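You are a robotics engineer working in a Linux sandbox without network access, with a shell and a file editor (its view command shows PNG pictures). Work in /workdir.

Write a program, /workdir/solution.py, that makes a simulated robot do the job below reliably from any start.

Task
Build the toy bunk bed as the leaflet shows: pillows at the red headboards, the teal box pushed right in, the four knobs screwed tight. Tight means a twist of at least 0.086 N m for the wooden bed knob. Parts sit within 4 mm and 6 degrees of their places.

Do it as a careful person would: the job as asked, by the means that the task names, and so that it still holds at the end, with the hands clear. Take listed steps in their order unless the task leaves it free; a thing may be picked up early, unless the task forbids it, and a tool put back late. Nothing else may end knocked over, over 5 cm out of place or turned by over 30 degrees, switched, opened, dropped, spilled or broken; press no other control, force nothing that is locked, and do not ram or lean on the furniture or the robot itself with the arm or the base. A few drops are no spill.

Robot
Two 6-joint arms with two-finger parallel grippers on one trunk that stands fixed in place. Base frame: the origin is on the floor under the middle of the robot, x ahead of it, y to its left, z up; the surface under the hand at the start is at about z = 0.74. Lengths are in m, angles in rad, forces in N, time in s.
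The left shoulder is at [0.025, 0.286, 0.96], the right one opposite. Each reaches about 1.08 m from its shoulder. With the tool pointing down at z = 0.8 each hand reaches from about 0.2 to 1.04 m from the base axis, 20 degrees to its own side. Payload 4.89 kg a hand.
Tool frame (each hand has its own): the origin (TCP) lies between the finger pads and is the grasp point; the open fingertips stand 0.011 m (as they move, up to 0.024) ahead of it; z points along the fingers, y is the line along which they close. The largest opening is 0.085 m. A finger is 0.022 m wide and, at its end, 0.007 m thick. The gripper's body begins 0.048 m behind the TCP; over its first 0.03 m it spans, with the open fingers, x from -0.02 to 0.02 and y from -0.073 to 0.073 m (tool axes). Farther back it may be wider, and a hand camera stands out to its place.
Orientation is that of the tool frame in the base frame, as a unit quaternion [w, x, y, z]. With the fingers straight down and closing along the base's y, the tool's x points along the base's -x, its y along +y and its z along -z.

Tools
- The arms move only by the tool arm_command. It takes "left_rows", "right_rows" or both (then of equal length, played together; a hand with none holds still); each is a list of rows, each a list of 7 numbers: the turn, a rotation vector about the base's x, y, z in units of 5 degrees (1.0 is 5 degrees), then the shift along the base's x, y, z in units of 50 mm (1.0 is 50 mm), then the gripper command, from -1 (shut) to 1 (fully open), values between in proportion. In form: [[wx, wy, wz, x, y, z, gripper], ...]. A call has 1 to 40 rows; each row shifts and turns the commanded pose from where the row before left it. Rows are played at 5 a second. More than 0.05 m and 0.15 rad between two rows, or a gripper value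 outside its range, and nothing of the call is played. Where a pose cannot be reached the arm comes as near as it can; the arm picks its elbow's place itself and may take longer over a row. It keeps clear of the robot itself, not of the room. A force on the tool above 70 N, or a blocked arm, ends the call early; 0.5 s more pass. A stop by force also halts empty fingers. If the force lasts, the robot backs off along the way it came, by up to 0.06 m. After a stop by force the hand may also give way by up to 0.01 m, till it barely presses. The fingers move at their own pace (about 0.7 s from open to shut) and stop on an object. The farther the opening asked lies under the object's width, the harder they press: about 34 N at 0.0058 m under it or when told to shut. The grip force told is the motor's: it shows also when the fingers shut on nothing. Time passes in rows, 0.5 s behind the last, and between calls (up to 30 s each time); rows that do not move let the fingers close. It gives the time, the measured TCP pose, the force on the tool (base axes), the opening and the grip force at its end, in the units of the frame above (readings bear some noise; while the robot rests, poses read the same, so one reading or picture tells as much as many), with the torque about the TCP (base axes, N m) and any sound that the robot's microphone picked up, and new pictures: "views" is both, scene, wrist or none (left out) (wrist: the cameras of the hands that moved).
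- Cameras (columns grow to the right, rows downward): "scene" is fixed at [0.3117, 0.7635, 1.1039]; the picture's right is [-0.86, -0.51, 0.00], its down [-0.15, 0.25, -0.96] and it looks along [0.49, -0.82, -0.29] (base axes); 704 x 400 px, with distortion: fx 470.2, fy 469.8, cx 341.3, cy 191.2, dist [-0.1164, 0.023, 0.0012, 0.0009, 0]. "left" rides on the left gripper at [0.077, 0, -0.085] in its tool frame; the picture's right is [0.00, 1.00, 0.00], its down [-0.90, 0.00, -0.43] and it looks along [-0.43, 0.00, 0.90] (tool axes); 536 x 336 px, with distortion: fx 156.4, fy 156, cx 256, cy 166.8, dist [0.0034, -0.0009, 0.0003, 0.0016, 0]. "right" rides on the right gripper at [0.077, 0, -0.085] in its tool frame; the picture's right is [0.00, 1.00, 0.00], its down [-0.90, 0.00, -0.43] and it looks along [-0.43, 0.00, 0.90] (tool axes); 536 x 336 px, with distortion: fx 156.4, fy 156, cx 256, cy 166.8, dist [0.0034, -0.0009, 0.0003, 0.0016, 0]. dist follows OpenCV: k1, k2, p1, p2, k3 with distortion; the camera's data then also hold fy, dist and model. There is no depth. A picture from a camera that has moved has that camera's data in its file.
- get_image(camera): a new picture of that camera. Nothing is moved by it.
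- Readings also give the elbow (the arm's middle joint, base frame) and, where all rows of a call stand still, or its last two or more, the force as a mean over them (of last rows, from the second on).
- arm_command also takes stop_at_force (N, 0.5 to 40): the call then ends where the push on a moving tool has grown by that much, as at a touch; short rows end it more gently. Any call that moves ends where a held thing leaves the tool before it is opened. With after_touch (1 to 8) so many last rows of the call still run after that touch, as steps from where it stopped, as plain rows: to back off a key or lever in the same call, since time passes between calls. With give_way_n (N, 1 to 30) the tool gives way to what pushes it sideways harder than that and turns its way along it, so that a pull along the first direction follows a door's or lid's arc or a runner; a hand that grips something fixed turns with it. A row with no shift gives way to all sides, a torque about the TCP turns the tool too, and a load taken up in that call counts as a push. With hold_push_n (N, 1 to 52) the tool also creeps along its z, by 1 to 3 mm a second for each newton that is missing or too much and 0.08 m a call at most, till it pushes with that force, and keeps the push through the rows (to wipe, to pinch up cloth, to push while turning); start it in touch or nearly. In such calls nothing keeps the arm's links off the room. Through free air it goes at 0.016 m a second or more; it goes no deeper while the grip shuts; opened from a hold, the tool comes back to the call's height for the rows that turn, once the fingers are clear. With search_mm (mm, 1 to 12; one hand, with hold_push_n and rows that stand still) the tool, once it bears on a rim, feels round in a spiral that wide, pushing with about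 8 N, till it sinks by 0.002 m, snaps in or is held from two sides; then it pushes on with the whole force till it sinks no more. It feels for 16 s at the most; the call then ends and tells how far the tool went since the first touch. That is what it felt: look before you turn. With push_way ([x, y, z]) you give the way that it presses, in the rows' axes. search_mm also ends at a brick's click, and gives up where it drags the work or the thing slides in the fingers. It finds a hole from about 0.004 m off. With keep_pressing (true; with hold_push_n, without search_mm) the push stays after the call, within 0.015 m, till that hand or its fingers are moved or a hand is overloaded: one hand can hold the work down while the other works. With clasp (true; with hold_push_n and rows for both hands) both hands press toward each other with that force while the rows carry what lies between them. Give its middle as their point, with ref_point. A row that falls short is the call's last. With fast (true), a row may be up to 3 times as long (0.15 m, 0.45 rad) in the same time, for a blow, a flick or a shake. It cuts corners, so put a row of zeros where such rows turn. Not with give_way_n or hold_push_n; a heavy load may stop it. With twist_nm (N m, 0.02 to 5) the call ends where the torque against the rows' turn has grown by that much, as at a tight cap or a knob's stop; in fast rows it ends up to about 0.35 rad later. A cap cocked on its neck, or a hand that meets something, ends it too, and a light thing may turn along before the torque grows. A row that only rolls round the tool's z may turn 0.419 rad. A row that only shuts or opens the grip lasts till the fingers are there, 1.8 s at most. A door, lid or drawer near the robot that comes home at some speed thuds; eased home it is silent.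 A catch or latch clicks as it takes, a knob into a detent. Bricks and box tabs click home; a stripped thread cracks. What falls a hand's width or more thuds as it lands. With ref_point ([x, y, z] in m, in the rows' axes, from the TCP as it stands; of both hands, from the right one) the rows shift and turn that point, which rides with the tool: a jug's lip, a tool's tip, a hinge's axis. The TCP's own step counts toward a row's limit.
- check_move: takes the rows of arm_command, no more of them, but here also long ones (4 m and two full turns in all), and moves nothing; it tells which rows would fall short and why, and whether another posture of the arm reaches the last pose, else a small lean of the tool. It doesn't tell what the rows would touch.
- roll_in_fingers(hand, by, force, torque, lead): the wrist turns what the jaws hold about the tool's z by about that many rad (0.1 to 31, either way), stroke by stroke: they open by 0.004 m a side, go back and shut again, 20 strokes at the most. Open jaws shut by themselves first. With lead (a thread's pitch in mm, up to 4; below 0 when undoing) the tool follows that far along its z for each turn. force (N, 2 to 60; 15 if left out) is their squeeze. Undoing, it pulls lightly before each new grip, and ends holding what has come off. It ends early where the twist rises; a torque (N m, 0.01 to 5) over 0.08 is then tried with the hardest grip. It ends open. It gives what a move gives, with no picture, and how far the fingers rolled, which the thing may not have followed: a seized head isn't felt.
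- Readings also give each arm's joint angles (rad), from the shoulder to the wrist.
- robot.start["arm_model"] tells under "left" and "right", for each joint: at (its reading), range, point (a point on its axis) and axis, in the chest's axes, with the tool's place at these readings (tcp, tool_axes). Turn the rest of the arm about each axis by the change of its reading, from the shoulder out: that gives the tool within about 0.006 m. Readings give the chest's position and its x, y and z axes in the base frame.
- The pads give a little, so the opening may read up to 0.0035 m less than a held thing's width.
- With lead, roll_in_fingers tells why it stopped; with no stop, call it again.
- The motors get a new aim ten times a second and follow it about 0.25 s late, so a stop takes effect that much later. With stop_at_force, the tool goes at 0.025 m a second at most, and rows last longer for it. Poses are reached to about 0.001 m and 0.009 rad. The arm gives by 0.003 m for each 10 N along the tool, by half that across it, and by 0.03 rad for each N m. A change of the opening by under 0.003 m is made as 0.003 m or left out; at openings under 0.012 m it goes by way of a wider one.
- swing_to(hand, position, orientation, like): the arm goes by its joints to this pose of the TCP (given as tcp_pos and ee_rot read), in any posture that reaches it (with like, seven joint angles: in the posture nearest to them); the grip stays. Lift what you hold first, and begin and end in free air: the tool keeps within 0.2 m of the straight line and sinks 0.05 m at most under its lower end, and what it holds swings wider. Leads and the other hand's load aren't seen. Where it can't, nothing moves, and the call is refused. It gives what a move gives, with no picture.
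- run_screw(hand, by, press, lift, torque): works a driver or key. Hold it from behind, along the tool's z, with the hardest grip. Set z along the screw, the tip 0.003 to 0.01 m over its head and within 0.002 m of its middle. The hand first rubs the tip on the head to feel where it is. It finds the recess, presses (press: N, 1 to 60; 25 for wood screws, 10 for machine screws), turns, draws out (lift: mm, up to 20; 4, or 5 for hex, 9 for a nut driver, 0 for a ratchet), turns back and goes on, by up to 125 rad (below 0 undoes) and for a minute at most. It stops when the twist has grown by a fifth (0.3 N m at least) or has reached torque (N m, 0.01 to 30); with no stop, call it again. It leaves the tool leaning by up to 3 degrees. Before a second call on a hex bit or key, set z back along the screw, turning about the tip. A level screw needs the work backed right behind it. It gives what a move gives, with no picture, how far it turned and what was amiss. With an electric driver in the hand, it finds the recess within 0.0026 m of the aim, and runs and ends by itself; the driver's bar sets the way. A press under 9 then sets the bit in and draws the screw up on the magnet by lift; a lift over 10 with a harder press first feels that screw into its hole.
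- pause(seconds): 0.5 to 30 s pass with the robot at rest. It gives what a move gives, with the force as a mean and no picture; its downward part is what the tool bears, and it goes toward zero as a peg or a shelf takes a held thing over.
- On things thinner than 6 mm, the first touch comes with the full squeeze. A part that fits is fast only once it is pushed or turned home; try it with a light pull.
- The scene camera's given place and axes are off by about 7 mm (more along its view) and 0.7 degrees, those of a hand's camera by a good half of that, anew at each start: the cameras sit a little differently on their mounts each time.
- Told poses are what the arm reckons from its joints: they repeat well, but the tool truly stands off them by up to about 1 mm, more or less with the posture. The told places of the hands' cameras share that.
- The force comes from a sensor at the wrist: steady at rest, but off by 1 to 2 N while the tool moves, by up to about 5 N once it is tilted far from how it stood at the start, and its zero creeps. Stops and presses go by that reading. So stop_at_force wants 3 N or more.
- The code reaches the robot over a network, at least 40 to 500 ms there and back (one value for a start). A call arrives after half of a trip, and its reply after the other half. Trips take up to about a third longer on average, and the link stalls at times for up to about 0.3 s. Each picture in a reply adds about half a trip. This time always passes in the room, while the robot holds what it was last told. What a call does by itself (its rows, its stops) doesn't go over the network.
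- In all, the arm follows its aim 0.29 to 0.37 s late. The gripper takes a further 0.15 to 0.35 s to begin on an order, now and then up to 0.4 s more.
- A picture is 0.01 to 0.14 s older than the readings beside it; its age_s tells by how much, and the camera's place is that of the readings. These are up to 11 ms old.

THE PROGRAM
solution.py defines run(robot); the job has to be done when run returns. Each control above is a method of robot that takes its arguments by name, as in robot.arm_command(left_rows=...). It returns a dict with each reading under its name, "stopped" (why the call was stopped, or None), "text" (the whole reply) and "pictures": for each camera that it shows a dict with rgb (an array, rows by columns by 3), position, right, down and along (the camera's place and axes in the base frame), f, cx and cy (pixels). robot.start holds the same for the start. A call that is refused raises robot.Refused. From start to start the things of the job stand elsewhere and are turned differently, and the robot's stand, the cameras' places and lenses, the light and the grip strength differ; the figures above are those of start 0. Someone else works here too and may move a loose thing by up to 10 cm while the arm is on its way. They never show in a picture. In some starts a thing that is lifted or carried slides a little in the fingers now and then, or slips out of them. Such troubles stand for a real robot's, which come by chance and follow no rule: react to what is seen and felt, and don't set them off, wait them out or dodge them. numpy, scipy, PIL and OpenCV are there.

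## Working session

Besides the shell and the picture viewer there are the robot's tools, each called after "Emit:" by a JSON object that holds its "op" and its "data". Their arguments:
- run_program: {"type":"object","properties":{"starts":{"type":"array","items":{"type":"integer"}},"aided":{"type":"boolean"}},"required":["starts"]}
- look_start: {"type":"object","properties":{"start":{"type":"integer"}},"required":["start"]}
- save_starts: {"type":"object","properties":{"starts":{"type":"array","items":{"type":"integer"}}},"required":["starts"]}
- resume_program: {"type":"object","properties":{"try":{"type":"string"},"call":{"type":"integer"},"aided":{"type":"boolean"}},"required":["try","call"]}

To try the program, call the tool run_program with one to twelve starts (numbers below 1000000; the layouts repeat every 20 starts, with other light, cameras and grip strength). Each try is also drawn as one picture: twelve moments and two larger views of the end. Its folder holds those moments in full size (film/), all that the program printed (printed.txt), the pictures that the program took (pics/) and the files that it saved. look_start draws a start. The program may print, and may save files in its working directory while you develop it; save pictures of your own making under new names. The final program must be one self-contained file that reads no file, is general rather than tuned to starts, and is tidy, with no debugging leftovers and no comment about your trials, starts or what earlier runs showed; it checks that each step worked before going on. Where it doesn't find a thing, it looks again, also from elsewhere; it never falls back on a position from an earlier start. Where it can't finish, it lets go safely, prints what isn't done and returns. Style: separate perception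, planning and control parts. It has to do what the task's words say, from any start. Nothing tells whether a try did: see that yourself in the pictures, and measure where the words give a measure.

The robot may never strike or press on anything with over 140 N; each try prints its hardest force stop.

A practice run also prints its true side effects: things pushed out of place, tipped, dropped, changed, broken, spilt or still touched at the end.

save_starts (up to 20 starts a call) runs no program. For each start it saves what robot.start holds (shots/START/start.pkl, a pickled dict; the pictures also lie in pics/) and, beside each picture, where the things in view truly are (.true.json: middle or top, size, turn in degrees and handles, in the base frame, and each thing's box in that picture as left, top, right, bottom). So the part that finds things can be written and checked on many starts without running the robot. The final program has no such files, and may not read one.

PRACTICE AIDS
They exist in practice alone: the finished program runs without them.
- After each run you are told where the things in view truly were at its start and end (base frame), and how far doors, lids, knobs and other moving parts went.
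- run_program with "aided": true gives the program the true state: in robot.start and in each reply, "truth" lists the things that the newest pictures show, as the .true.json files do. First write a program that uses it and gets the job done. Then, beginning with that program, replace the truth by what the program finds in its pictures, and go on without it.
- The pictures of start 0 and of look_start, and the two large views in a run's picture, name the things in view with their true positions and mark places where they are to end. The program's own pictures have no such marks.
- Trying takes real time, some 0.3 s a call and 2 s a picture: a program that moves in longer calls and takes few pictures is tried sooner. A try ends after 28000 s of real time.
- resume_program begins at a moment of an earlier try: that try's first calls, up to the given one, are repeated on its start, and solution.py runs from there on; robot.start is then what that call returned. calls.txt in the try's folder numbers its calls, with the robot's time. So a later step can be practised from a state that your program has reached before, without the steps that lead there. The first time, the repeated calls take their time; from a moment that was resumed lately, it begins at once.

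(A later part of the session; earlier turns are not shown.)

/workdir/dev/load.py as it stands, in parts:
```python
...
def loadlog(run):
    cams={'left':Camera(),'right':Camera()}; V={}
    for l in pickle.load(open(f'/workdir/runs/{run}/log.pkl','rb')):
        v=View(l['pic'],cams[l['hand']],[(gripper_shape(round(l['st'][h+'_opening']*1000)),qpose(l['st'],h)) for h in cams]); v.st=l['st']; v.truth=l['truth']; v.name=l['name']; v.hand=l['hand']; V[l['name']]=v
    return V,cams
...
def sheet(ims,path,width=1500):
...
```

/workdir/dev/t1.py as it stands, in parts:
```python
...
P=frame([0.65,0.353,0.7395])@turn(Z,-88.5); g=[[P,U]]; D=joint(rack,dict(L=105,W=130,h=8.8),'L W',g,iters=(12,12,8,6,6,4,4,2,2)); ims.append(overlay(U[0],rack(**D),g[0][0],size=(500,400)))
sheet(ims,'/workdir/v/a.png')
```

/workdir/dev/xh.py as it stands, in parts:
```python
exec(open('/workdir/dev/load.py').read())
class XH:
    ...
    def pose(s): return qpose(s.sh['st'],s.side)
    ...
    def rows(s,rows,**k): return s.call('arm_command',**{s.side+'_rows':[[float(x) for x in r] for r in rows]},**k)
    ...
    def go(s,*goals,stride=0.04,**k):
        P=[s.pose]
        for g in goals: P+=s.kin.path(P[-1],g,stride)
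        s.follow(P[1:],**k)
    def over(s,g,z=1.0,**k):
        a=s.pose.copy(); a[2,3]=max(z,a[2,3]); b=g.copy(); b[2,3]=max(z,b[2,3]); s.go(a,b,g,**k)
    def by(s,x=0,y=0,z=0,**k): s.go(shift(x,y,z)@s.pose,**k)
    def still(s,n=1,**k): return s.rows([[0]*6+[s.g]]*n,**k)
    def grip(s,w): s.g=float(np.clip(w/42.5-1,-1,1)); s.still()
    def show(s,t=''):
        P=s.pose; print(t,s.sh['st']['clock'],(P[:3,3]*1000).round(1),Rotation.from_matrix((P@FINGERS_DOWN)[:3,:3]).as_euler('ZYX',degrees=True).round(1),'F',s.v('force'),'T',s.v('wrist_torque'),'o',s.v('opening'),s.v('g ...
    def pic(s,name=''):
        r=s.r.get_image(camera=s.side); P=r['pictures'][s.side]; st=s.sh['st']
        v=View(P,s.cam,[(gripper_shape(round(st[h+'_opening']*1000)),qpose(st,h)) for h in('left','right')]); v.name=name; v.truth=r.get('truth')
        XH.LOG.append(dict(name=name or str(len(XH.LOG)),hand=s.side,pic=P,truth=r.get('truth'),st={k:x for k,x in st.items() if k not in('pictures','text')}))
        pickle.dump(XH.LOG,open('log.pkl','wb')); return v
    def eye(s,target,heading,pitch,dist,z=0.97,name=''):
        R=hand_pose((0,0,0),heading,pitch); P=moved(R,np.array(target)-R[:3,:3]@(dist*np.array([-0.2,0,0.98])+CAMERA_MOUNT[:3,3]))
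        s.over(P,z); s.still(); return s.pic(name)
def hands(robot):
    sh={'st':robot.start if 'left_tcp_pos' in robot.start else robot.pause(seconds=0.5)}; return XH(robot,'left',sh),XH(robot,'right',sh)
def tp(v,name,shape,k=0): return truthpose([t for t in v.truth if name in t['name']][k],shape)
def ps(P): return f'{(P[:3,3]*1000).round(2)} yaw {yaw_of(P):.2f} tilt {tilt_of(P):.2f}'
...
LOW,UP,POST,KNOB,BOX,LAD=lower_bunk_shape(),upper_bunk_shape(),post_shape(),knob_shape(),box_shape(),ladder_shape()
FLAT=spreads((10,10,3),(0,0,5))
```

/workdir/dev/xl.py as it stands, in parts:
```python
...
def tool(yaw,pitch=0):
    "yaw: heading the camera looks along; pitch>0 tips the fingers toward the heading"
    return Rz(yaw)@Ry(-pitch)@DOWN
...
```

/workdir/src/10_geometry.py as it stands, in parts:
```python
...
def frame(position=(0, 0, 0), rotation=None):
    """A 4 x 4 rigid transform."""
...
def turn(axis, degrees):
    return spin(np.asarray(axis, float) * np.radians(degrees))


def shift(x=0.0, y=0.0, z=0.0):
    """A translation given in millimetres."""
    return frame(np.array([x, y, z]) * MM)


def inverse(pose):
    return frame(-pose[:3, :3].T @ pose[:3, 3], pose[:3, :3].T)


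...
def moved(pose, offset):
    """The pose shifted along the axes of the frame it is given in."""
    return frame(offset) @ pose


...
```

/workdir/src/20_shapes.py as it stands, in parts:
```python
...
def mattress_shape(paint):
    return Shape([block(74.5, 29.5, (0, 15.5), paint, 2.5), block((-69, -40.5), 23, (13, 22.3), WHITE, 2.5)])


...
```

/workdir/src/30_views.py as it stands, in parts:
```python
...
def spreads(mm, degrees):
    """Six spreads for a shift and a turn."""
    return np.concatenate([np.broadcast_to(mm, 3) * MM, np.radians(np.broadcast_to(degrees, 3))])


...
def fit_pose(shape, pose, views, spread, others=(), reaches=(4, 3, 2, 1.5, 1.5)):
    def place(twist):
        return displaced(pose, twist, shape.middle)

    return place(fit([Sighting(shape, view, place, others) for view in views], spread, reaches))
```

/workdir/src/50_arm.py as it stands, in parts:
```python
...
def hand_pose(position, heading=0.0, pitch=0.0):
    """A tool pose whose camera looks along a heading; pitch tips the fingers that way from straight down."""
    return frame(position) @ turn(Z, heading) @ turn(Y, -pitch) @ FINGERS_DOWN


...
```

```bash
cd /workdir; cut -c1-170 runs/008*/printed.txt | head -24
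```

```text
down 221.6 [513.3 212.8 867.8] [ -1.9 -20.2  -0. ] F [0.7, -0.4, 1.1] T [0.05, 0.15, 0.03] o 0.016 33.7
down 222.6 [513.3 212.7 865.7] [ -1.9 -20.2  -0. ] F [0.8, -0.2, 1.2] T [0.03, 0.17, 0.03] o 0.016 33.9
down 223.6 [513.3 212.7 865.4] [ -1.9 -20.2  -0. ] F [0.8, -0.8, 4.1] T [0.0, 0.21, 0.02] o 0.016 33.6
down 224.7 [513.3 212.7 865.4] [ -1.9 -20.2  -0. ] F [0.3, -1.4, 6.9] T [-0.03, 0.24, 0.03] o 0.016 33.8
down 225.7 [513.4 212.8 865.4] [ -1.9 -20.2  -0. ] F [-0.2, -1.9, 10.9] T [-0.09, 0.28, 0.01] o 0.016 33.7
down 226.7 [513.6 212.8 865.3] [ -2.  -20.3   0. ] F [0.4, -3.0, 14.1] T [-0.06, 0.31, 0.02] o 0.016 33.3
down 227.8 [513.8 212.9 865.3] [ -2.  -20.4   0. ] F [-0.6, -3.7, 18.4] T [-0.12, 0.32, 0.03] o 0.016 33.5
down 228.8 [513.8 213.1 865.2] [ -2.  -20.5   0. ] F [-1.4, -4.1, 21.9] T [-0.16, 0.24, 0.01] o 0.016 33.8
up 229.8 [513.7 212.9 865.2] [ -2.  -20.6   0.1] F [1.7, -2.8, 18.3] T [-0.11, 0.22, 0.01] o 0.016 34.4
up 230.9 [514.1 213.  865.2] [ -2.  -20.5   0. ] F [-0.1, -2.8, 14.2] T [-0.09, 0.19, 0.02] o 0.016 33.5
up 231.9 [514.1 212.9 865.2] [ -2.  -20.5   0.1] F [0.4, -1.9, 10.1] T [-0.08, 0.12, 0.01] o 0.016 34.2
up 232.9 [514.2 212.9 865.2] [ -2.  -20.5   0.1] F [0.7, -1.0, 6.2] T [-0.06, 0.12, 0.0] o 0.016 33.4
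up 233.9 [514.1 212.8 865.2] [ -2.  -20.4   0.1] F [1.4, -0.2, 2.7] T [-0.01, 0.06, 0.02] o 0.016 33.7
up 235.0 [513.3 212.8 865.6] [ -1.9 -20.   -0. ] F [0.8, 0.1, 0.6] T [0.04, 0.06, 0.02] o 0.016 33.9
up 236.0 [513.6 212.7 868.1] [ -1.9 -20.   -0. ] F [0.5, -0.3, 0.6] T [0.05, 0.09, 0.02] o 0.016 34.0
down 238.2 [513.4 213.2 865.2] [ -2.  -20.4   0. ] F [-1.9, -4.2, 21.6] T [-0.18, 0.19, 0.02] o 0.016 33.9
up 240.1 [513.6 213.2 865.3] [ -1.8 -20.2  -0.1] F [0.2, -1.3, 4.7] T [-0.02, 0.07, 0.05] o 0.016 33.5
at 248.8 [766.2 -94.2 844.1] [ -5.5 -19.9   0. ] F [0.7, 0.1, 1.1] T [0.01, 0.14, 0.02] o 0.0256 0.0
in hand [ 0.65  1.71 -0.27] yaw 0.30 tilt 0.95
bed [475.68 128.5  739.12] yaw -91.68 tilt 0.00
expected [507.135  41.536 864.917]
above 258.8 [509.1  41.8 885.6] [ -1.9 -20.2  -0. ] F [0.9, -0.1, 1.2] T [0.02, 0.17, 0.02] o 0.016 33.4
    > the right tool went since the first touch: [-0.0041, -0.0024, -0.0486]
searched 271.8 [504.9  39.5 834.5] [ -1.8 -22.8   0.2] F [-0.6, 1.8, 25.5] T [-0.05, 0.16, -0.02] o 0.016 33.6
```

```bash
cd /workdir; tail -1 runs/008_start9/calls.txt; cat > solution.py <<'EOF'
exec(open('/workdir/dev/xh.py').read())
def run(robot):
    L,R=hands(robot)
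    L.cam.correction,R.cam.correction=pickle.load(open('/workdir/dev/cam9.pkl','rb'))
    P=frame((0.4754,0.1276,0.7394))@turn(Z,-91.8); M=mattress_shape(BLUE)
    oth=lambda:[(M,P@shift(z=38.3))]+[(POST,P@shift(*h,LOWER_TOP-POST_TENON)) for h in POST_HOLES]
    tr=lambda v,*n:[(t['centre'],t['yaw'],t['tilt']) for t in v.truth if any(k in t['name'] for k in n)]
    R.grip(0); R.over(P@hand_pose((-0.04,-0.095,0.029),90,25),0.97); R.show('behind')
    L.grip(0); L.over(P@hand_pose((-0.04,0.068,0.045),-90+0.01,25)@turn(Z,180),0.97); L.show('backstop')
    v=R.pic('before'); print(tr(v,'box','lower')); L.pic('backview')
    R.by(x=30,stride=0.003,stop_at_force=4); R.show('p')
    for k in range(6): R.rows([[0,0,0,0.04,0,0,R.g]]); R.show('p'); print('    L',L.v('tcp_pos'),L.v('force'))
    R.rows([[0,0,0,-0.2,0,0,R.g]]*3); v=R.pic('after'); print(tr(v,'box','lower'))
    L.by(x=10); L.by(z=200); v=R.pic('after'); R.by(z=200)
    P=fit_pose(LOW,P,[v],FLAT,oth(),(8,6,4,3,2,1.5)); B=fit_pose(BOX,P@shift(-40,-7,0),[v],spreads((3,3,0.3),(0,0,1)),[(LOW,P)]); print('box in bed',ps(inverse(P)@B))
    R.over(hand_pose((0.47,-0.08,0.91),90,50),0.99)
    L.grip(85)
    v=L.eye((0.731,0.357,0.76),0,0,0.16,0.99); U=fit_pose(UP,tp(v,'upper',UP),[v],FLAT); print('upper',ps(U))
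    G=hand_pose((-0.086,0,0.0435),90)
    L.grip(22); L.go(shift(z=40)@U@G,U@G); L.show('at'); L.grip(0); L.show('shut'); L.by(z=30,stride=0.01); L.still(4); L.show('up')
    slot=P@shift(z=LOWER_TOP-POST_TENON+POST_SHOULDER)
    L.over(slot@shift(z=45)@G,0.97); L.still(); v=L.pic('uheld'); v2=R.pic('uheldR'); print(tr(v,'upper','post'))
    for vv in (v2,v):
        Q=fit_pose(UP,v.tool@inverse(G),[vv],spreads(3,3)); print('in hand',ps(G@inverse(v.tool)@Q))
        P2=fit_pose(LOW,P,[vv],FLAT,oth()+[(UP,Q)]); print('bed',ps(P2),'rel',ps(inverse(P2)@Q))
    G=inverse(Q)@v.tool; slot=P2@shift(z=LOWER_TOP-POST_TENON+POST_SHOULDER)
    L.go(slot@shift(z=33)@G); L.show('above'); print('expected',(slot@G)[:3,3]*1000); R.pic('uabove')
    for k in range(3): L.go(moved(L.pose,Z*((slot@G)[2,3]-0.004-L.pose[2,3])),stop_at_force=4,stride=0.003); L.show('down')
    v=R.pic('udown'); print(tr(v,'upper','post'))
EOF
```

```text
186 354.8 s get_image
```

Emit:
{"op": "resume_program", "data": {"try": "008_start9", "call": 186, "aided": true}}

```text
start 9: the program ran to its end; ended at 427 s after 41 calls; force stops 1, the hardest at 110 N; side effects: bb upper is still touched; bb post3 is still touched; picture: runs/009_start9/film.png
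truly, at the start (base frame, m): lower toy bunk middle [0.611, 0.094, 0.779], turned -173.0 degrees; upper toy bunk middle [0.731, 0.356, 0.765], turned -88.0 degrees; blue toy mattress middle [0.515, 0.303, 0.76], turned 63.0 degrees; yellow toy mattress middle [0.63, 0.353, 0.76], turned -88.0 degrees; toy bed post middle [0.771, -0.047, 0.81], turned -96.0 degrees; toy bed post middle [0.767, -0.095, 0.81], turned -96.0 degrees; toy bed post middle [0.762, -0.142, 0.81], turned -96.0 degrees; toy bed post middle [0.757, -0.19, 0.81], turned -96.0 degrees; long guard rail middle [0.695, -0.092, 0.775], turned -96.0 degrees; short guard rail middle [0.642, -0.062, 0.775], turned -96.0 degrees; toy ladder middle [0.692, -0.221, 0.83], turned -96.0 degrees; toy bed box middle [0.599, -0.198, 0.773], turned -96.0 degrees; wooden bed knob middle [0.528, -0.03, 0.782], turned -96.0 degrees; wooden bed knob middle [0.522, -0.09, 0.782], turned -96.0 degrees; wooden bed knob middle [0.516, -0.15, 0.782], turned -96.0 degrees; wooden bed knob middle [0.51, -0.209, 0.782], turned -96.0 degrees
truly, at the end (base frame, m): lower toy bunk middle [0.522, 0.143, 0.779], turned -118.0 degrees; upper toy bunk middle [0.485, 0.122, 0.897], turned -87.0 degrees; blue toy mattress middle [0.531, 0.139, 0.79], turned -118.0 degrees; yellow toy mattress middle [0.63, 0.354, 0.76], turned -89.0 degrees; toy bed post middle [0.6, 0.199, 0.831], turned -118.0 degrees; toy bed post middle [0.519, 0.046, 0.831], turned -118.0 degrees; toy bed post middle [0.54, 0.231, 0.831], turned -118.0 degrees; toy bed post middle [0.468, -0.028, 0.93], turned 180.0 degrees; long guard rail middle [0.695, -0.092, 0.775], turned -96.0 degrees; short guard rail middle [0.642, -0.062, 0.775], turned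 -96.0 degrees; toy ladder middle [0.692, -0.221, 0.83], turned -96.0 degrees; toy bed box middle [0.488, 0.205, 0.75], turned -113.0 degrees; wooden bed knob middle [0.528, -0.03, 0.782], turned -96.0 degrees; wooden bed knob middle [0.522, -0.09, 0.782], turned -96.0 degrees; wooden bed knob middle [0.51, -0.209, 0.782], turned -96.0 degrees; drilled toy board middle [0.64, -0.132, 0.751], turned -96.0 degrees
7, -1.7, 4.3]
    > stops so far: 1, the hardest at 110 N
[([0.515, 0.125, 0.788], -97.0, 11), ([0.47, 0.169, 0.751], -94.0, 3)]
    > stops so far: 1, the hardest at 110 N
    > stops so far: 1, the hardest at 110 N
    > stops so far: 1, the hardest at 110 N
box in bed [-40.17  -5.72   0.03] yaw -0.01 tilt 0.00
    > stops so far: 1, the hardest at 110 N
    > stops so far: 1, the hardest at 110 N
    > stops so far: 1, the hardest at 110 N
    > stops so far: 1, the hardest at 110 N
    > stops so far: 1, the hardest at 110 N
upper [731.06 357.92 748.18] yaw -88.88 tilt 0.00
    > stops so far: 1, the hardest at 110 N
    > stops so far: 1, the hardest at 110 N
at 408.9 [729.1 444.5 791.9] [ 1.5 -0.   0.2] F [-0.1, 0.3, 0.6] T [-0.04, 0.01, -0.01] o 0.022 0.0
    > stops so far: 1, the hardest at 110 N
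shut 410.5 [728.9 444.4 791.8] [ 1.4 -0.1  0.2] F [0.3, 0.0, 0.4] T [0.08, -0.01, 0.0] o 0.008 33.8
    > stops so far: 1, the hardest at 110 N
    > stops so far: 1, the hardest at 110 N
up 413.8 [729.4 444.2 821.9] [1.4 0.2 0.1] F [-0.9, -0.2, -1.7] T [0.16, -0.11, -0.01] o 0.008 33.8
    > stops so far: 1, the hardest at 110 N
    > stops so far: 1, the hardest at 110 N
[([0.482, 0.123, 0.929], -87.0, 0), ([0.6, 0.199, 0.831], -118.0, 0), ([0.519, 0.047, 0.831], -118.0, 0), ([0.54, 0.231, 0.831], -118.0, 0), ([0.468, -0.028, 0.93], 180.0, 122)]
in hand [-0.37  0.47 -3.29] yaw -0.30 tilt 2.05
bed [486.3  120.3  741.89] yaw -89.96 tilt 0.00 rel [ -3.91  -4.16 167.9 ] yaw 2.72 tilt 2.01
in hand [-0.11 -0.43 -0.61] yaw -0.13 tilt 0.36
bed [484.36 123.6  741.05] yaw -87.22 tilt 0.00 rel [ -0.45  -3.09 171.41] yaw 0.16 tilt 0.28
    > stops so far: 1, the hardest at 110 N
above 420.4 [480.3 209.6 945. ] [ 3.1  0.  -0.1] F [-0.8, -0.1, -0.9] T [0.15, -0.1, 0.01] o 0.008 33.8
expected [480.405 209.677 911.926]
    > stops so far: 1, the hardest at 110 N | stopped in row 13 (left hand): FORCE
down 424.1 [480.4 209.6 917.2] [ 3.1 -0.3 -1.7] F [-0.6, 0.8, 2.5] T [-0.52, -0.19, -0.01] o 0.0087 33.5
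    > stops so far: 1, the hardest at 110 N
down 425.7 [480.4 209.7 908.5] [ 3.1 -0.6 -1.4] F [-0.3, 0.4, 3.2] T [-0.49, -0.17, 0.01] o 0.0097 33.3
    > stops so far: 1, the hardest at 110 N
down 426.7 [480.6 209.3 907.4] [ 3.1 -0.6 -1.4] F [-0.3, 0.8, 3.6] T [-0.6, -0.18, 0.02] o 0.0097 33.5
[([0.485, 0.122, 0.897], -87.0, 11), ([0.6, 0.199, 0.831], -118.0, 0), ([0.519, 0.046, 0.831], -118.0, 1), ([0.54, 0.231, 0.831], -118.0, 0), ([0.468, -0.028, 0.93], 180.0, 122)]
```

```bash
cd /workdir; cat > dev/logsheet.py <<'EOF'
exec(open('/workdir/dev/load.py').read())
run=glob.glob(f'/workdir/runs/{sys.argv[1]}*')[0]; sc=float(sys.argv[2]); ims=[]
for l in pickle.load(open(run+'/log.pkl','rb')):
    if len(sys.argv)>3 and l['name'] not in sys.argv[3:]: continue
    m=cv2.resize(l['pic']['rgb'][:300,86:426,::-1],None,fx=sc,fy=sc,interpolation=cv2.INTER_CUBIC); cv2.putText(m,l['name'],(3,12),0,0.45,(0,0,255),1); ims.append(m)
sheet(ims,'/workdir/v/a.png',1560)
EOF
python3 dev/logsheet.py 009 1.5 backview after uheld uabove udown
```

```text
(no output)
```

View /workdir/v/a.png

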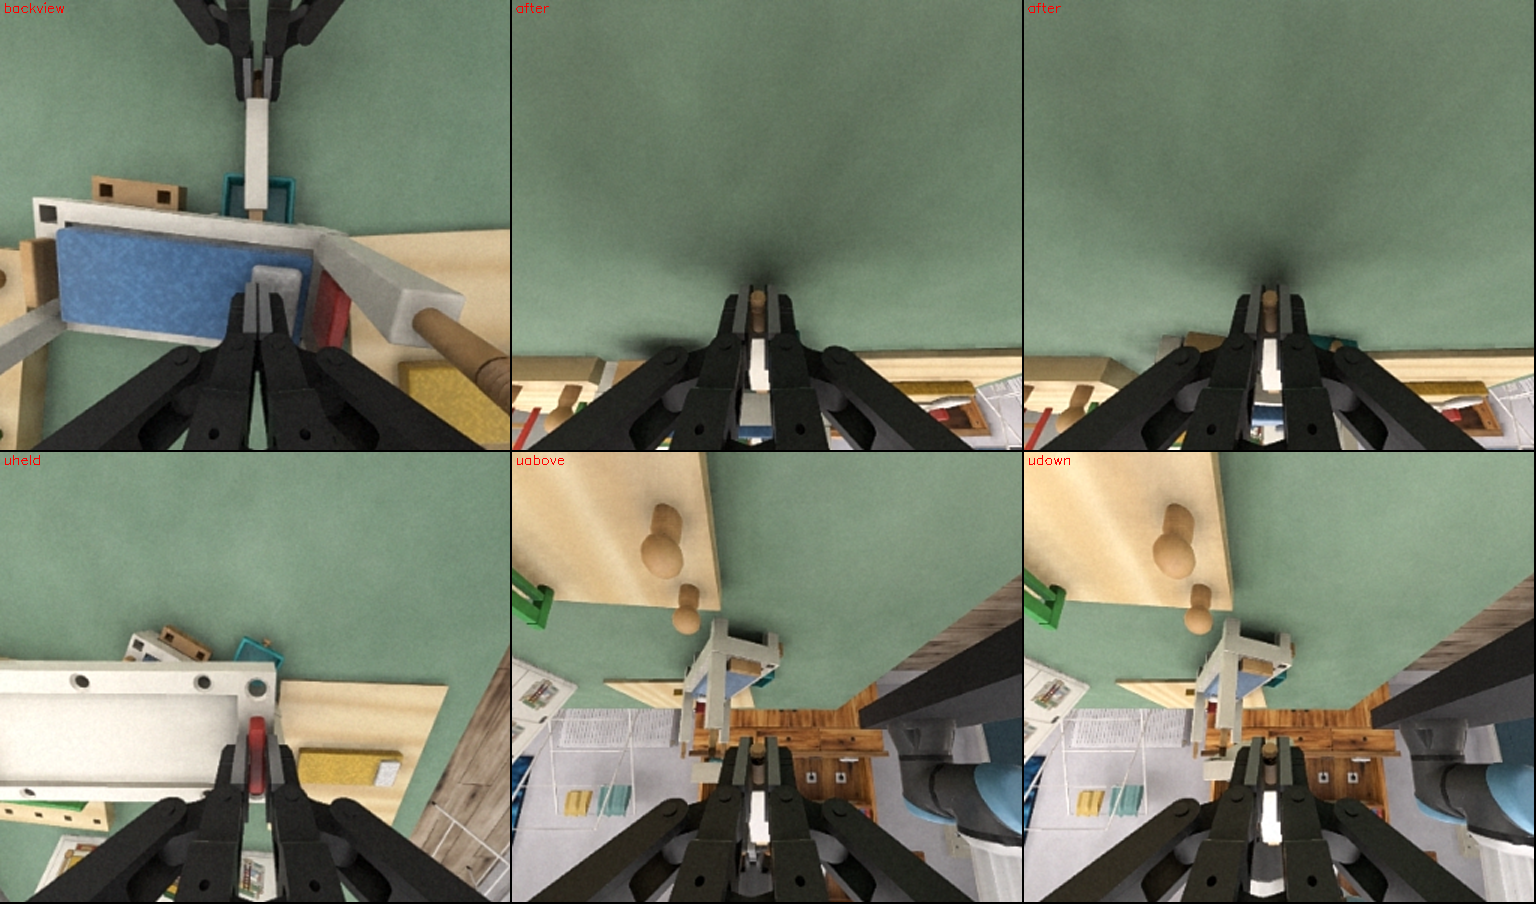

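```bash
cd /workdir && ls -la . src dev runs && cat src/00_head.py src/10_geometry.py
```

```text
.:
total 40
drwxr-xr-x  9 agent agent 4096 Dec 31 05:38 .
drwxr-xr-x 22 root  root  4096 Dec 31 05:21 ..
drwxr-xr-x  3 agent agent 4096 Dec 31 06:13 dev
drwxr-xr-x  2 agent agent 4096 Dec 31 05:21 pics
drwxr-xr-x 10 agent agent 4096 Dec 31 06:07 runs
drwxr-xr-x 22 agent agent 4096 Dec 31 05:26 shots
-rw-r--r--  1 agent agent 2268 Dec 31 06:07 solution.py
drwxr-xr-x  2 agent agent 4096 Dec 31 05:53 src
drwxr-xr-x  3 agent agent 4096 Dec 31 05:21 start0
drwxr-xr-x  2 agent agent 4096 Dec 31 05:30 v

dev:
total 68
drwxr-xr-x 3 agent agent 4096 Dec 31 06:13 .
drwxr-xr-x 9 agent agent 4096 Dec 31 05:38 ..
drwxr-xr-x 2 agent agent 4096 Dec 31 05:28 __pycache__
-rw-r--r-- 1 agent agent 2368 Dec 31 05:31 ba0.py
-rw-r--r-- 1 agent agent  442 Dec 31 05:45 cam9.pkl
-rw-r--r-- 1 agent agent  440 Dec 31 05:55 cam9b.pkl
-rw-r--r-- 1 agent agent 3013 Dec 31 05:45 dimlib.py
-rw-r--r-- 1 agent agent 1391 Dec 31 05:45 dims.py
-rw-r--r-- 1 agent agent 1422 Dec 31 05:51 dims2.py
-rw-r--r-- 1 agent agent 1918 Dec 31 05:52 load.py
-rw-r--r-- 1 agent agent  440 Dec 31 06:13 logsheet.py
-rw-r--r-- 1 agent agent  921 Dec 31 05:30 mont.py
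-rw-r--r-- 1 agent agent  762 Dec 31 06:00 posts9.pkl
-rw-r--r-- 1 agent agent 2473 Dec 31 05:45 shapes0.py
-rw-r--r-- 1 agent agent 1338 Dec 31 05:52 t1.py
-rw-r--r-- 1 agent agent 3701 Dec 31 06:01 xh.py
-rw-r--r-- 1 agent agent 2398 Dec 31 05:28 xl.py

runs:
total 40
drwxr-xr-x 10 agent agent 4096 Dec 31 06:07 .
drwxr-xr-x  9 agent agent 4096 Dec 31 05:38 ..
drwxr-xr-x  4 agent agent 4096 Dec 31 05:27 002_start0
drwxr-xr-x  4 agent agent 4096 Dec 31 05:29 003_start8
drwxr-xr-x  4 agent agent 4096 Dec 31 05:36 004_start8
drwxr-xr-x  4 agent agent 4096 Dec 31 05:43 005_start9
drwxr-xr-x  4 agent agent 4096 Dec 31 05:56 006_start9
drwxr-xr-x  4 agent agent 4096 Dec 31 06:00 007_start9
drwxr-xr-x  4 agent agent 4096 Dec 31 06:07 008_start9
drwxr-xr-x  4 agent agent 4096 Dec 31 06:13 009_start9

src:
total 52
drwxr-xr-x 2 agent agent  4096 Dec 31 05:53 .
drwxr-xr-x 9 agent agent  4096 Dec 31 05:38 ..
-rw-r--r-- 1 agent agent   389 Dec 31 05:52 00_head.py
-rw-r--r-- 1 agent agent  8201 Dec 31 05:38 10_geometry.py
-rw-r--r-- 1 agent agent  5090 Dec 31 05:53 20_shapes.py
-rw-r--r-- 1 agent agent 10003 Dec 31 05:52 30_views.py
-rw-r--r-- 1 agent agent  4467 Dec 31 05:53 50_arm.py
"""Builds the toy bunk bed of the leaflet with two arms and their hand cameras."""

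from dataclasses import dataclass, field
from functools import cached_property, lru_cache
from itertools import permutations, product
from typing import Callable

import cv2
import numpy as np
from numpy.linalg import norm
from scipy.spatial import ConvexHull
from scipy.spatial.transform import Rotation
# ======================================================================================
# Geometry
# ======================================================================================

MM = 0.001
X, Y, Z = np.eye(3)


def frame(position=(0, 0, 0), rotation=None):
    """A 4 x 4 rigid transform."""
    pose = np.eye(4)
    pose[:3, 3] = position
    if rotation is not None:
        pose[:3, :3] = rotation
    return pose


def spin(rotvec):
    return frame(rotation=cv2.Rodrigues(np.asarray(rotvec, float))[0])


def turn(axis, degrees):
    return spin(np.asarray(axis, float) * np.radians(degrees))


def shift(x=0.0, y=0.0, z=0.0):
    """A translation given in millimetres."""
    return frame(np.array([x, y, z]) * MM)


def inverse(pose):
    return frame(-pose[:3, :3].T @ pose[:3, 3], pose[:3, :3].T)


def transform(pose, points):
    return np.asarray(points) @ pose[:3, :3].T + pose[:3, 3]


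def moved(pose, offset):
    """The pose shifted along the axes of the frame it is given in."""
    return frame(offset) @ pose


def nudged(pose, twist, pivot=(0, 0, 0)):
    """The pose after a small shift and turn (six numbers, own axes) about its own point."""
    pivot = np.asarray(pivot, float)
    return pose @ frame(pivot + twist[:3]) @ spin(twist[3:]) @ frame(-pivot)


def rotvec_between(first, second):
    return Rotation.from_matrix(second[:3, :3] @ first[:3, :3].T).as_rotvec()


def degrees_between(first, second):
    return float(np.degrees(norm(rotvec_between(first, second))))


def distance(first, second):
    return float(norm(first[:3, 3] - second[:3, 3]))


def yaw_of(pose):
    return float(np.degrees(np.arctan2(pose[1, 0], pose[0, 0])))


def tilt_of(pose):
    return float(np.degrees(np.arccos(np.clip(pose[2, 2], -1, 1))))


def wrap(degrees):
    return (degrees + 180) % 360 - 180


def unit(vectors):
    return vectors / np.maximum(norm(vectors, axis=-1, keepdims=True), 1e-12)


class Solid:
    """A convex body of one paint: the hull of points given in millimetres."""

    def __init__(self, points, paint):
        self.points = np.asarray(points, float) * MM
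        self.paint = paint
        hull = ConvexHull(self.points)
        self.planes = hull.equations[np.unique(hull.equations.round(5), axis=0, return_index=True)[1]]
        self.facets, self.facet_normals = hull.simplices, hull.equations[:, :3]
        facet, corner = np.nonzero(hull.neighbors > np.arange(len(hull.simplices))[:, None])
        normals = np.stack([self.facet_normals[facet], self.facet_normals[hull.neighbors[facet, corner]]], 1)
        ends = np.stack([hull.simplices[facet, (corner + 1) % 3], hull.simplices[facet, (corner + 2) % 3]], 1)
        bent = (normals[:, 0] * normals[:, 1]).sum(1) < 0.9999
        self.edges, self.edge_normals = ends[bent], normals[bent]
        self.low, self.high = self.points.min(0), self.points.max(0)
        self.middle = (self.low + self.high) / 2
        self.radius = norm(self.points - self.middle, axis=1).max()

    def cast(self, origin, rays):
        """Where unit rays from one origin enter the body (inf for a miss) and the normal there."""
        depth, normal = np.full(len(rays), np.inf), np.zeros((len(rays), 3))
        to_middle = self.middle - origin
        near = np.flatnonzero(to_middle @ to_middle - (rays @ to_middle) ** 2 < self.radius ** 2)
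        if len(near):
            slope = rays[near] @ self.planes[:, :3].T
            slope[np.abs(slope) < 1e-9] = 1e-9
            reach = -(self.planes[:, :3] @ origin + self.planes[:, 3]) / slope
            entries = np.where(slope < 0, reach, -np.inf)
            entry = entries.max(1)
            hit = (entry > 0) & (entry < np.where(slope > 0, reach, np.inf).min(1))
            depth[near[hit]] = entry[hit]
            normal[near[hit]] = self.planes[entries[hit].argmax(1), :3]
        return depth, normal


class Shape:
    """A rigid thing made of solids. Marks are flat outlines on upward faces, such as holes."""

    def __init__(self, solids, marks=()):
        self.solids, self.marks = list(solids), list(marks)
        bodies = self.solids + self.marks
        first = np.cumsum([0] + [len(body.points) for body in bodies])
        self.points = np.vstack([body.points for body in bodies])
        self.edges = np.vstack([body.edges + start for body, start in zip(bodies, first)])
        self.edge_normals = np.vstack([body.edge_normals for body in bodies])
        self.on_mark = self.edges[:, 0] >= first[len(self.solids)]
        self.sharp = ((self.edge_normals[:, 0] * self.edge_normals[:, 1]).sum(1) < 0.6) & ~self.on_mark
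        self.low, self.high = self.points.min(0), self.points.max(0)
        self.middle = (self.low + self.high) / 2
        self.radius = norm(self.points - self.middle, axis=1).max()
        self.corners = self.points[ConvexHull(self.points).vertices]

    def cast(self, origin, rays):
        """Depth, normal and paint (-1 for a miss) that unit rays from one origin meet first."""
        depth, normal = np.full(len(rays), np.inf), np.zeros((len(rays), 3))
        paint = np.full(len(rays), -1)
        for body in self.solids + self.marks:
            body_depth, body_normal = body.cast(origin, rays)
            nearer = body_depth < depth + (4 * MM if body in self.marks else 0)
            depth[nearer], normal[nearer], paint[nearer] = body_depth[nearer], body_normal[nearer], body.paint
        return depth, normal, paint

    def gap(self, points):
        """A lower bound of each point's distance from the shape; negative inside."""
        return np.min([(points @ s.planes[:, :3].T + s.planes[:, 3]).max(1) for s in self.solids], axis=0)

    @cached_property
    def skin(self):
        """Points spread evenly over the outer surface, with their normals and paints."""
        random = np.random.default_rng(0)
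        triangles = np.vstack([s.points[s.facets] for s in self.solids])
        normals = np.vstack([s.facet_normals for s in self.solids])
        paints = np.concatenate([np.full(len(s.facets), s.paint) for s in self.solids])
        areas = norm(np.cross(triangles[:, 1] - triangles[:, 0], triangles[:, 2] - triangles[:, 0]), axis=1) / 2
        count = int(np.clip(areas.sum() / (3 * MM) ** 2, 500, 4000))
        chosen = random.choice(len(areas), count, p=areas / areas.sum())
        points = (triangles[chosen] * random.dirichlet(np.ones(3), count)[:, :, None]).sum(1)
        outer = self.gap(points + 0.3 * MM * normals[chosen]) > 0
        return points[outer], normals[chosen][outer], paints[chosen][outer]


def span(extent):
    """A pair of limits; a single number stands for plus and minus that much."""
    return (-extent, extent) if np.isscalar(extent) else tuple(sorted(extent))


def block(x, y, z, paint, rounding=0.0):
    """A box between the given limits, its edges optionally rounded."""
    corners = np.array(list(product(span(x), span(y), span(z))), float)
    if not rounding:
        return Solid(corners, paint)
    outward = np.sign(corners - corners.mean(0))
    octant = unit(np.array([(2, 0, 0), (0, 2, 0), (0, 0, 2), (1, 1, 1)] + list(permutations((0, 1, 1.732)))))
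    return Solid((corners[:, None] + outward[:, None] * rounding * (octant - 1)).reshape(-1, 3), paint)


def lathe(profile, paint, place=None, sides=16):
    """A convex body of revolution about z from (radius, height) pairs, set at a place."""
    angles = np.arange(sides) * 2 * np.pi / sides
    swell = 2 / (1 + np.cos(np.pi / sides))
    points = [(swell * r * np.cos(a), swell * r * np.sin(a), z) for r, z in profile for a in angles]
    return Solid(points if place is None else transform(place, np.array(points) * MM) / MM, paint)


def tenon(x, half, z, chamfer, paint):
    """An upright square pin with a chamfered lower end."""
    levels = [(half - chamfer, z[0]), (half, z[0] + chamfer), (half, z[1])]
    return Solid([(x + i * r, j * r, height) for r, height in levels for i, j in product((-1, 1), repeat=2)], paint)


def square_hole(x, y, z, half):
    return block((x - half, x + half), (y - half, y + half), (z, z + 0.02), DARK)


def round_hole(x, y, z, radius):
    return lathe([(radius, z), (radius, z + 0.02)], DARK, shift(x, y), sides=12)
```

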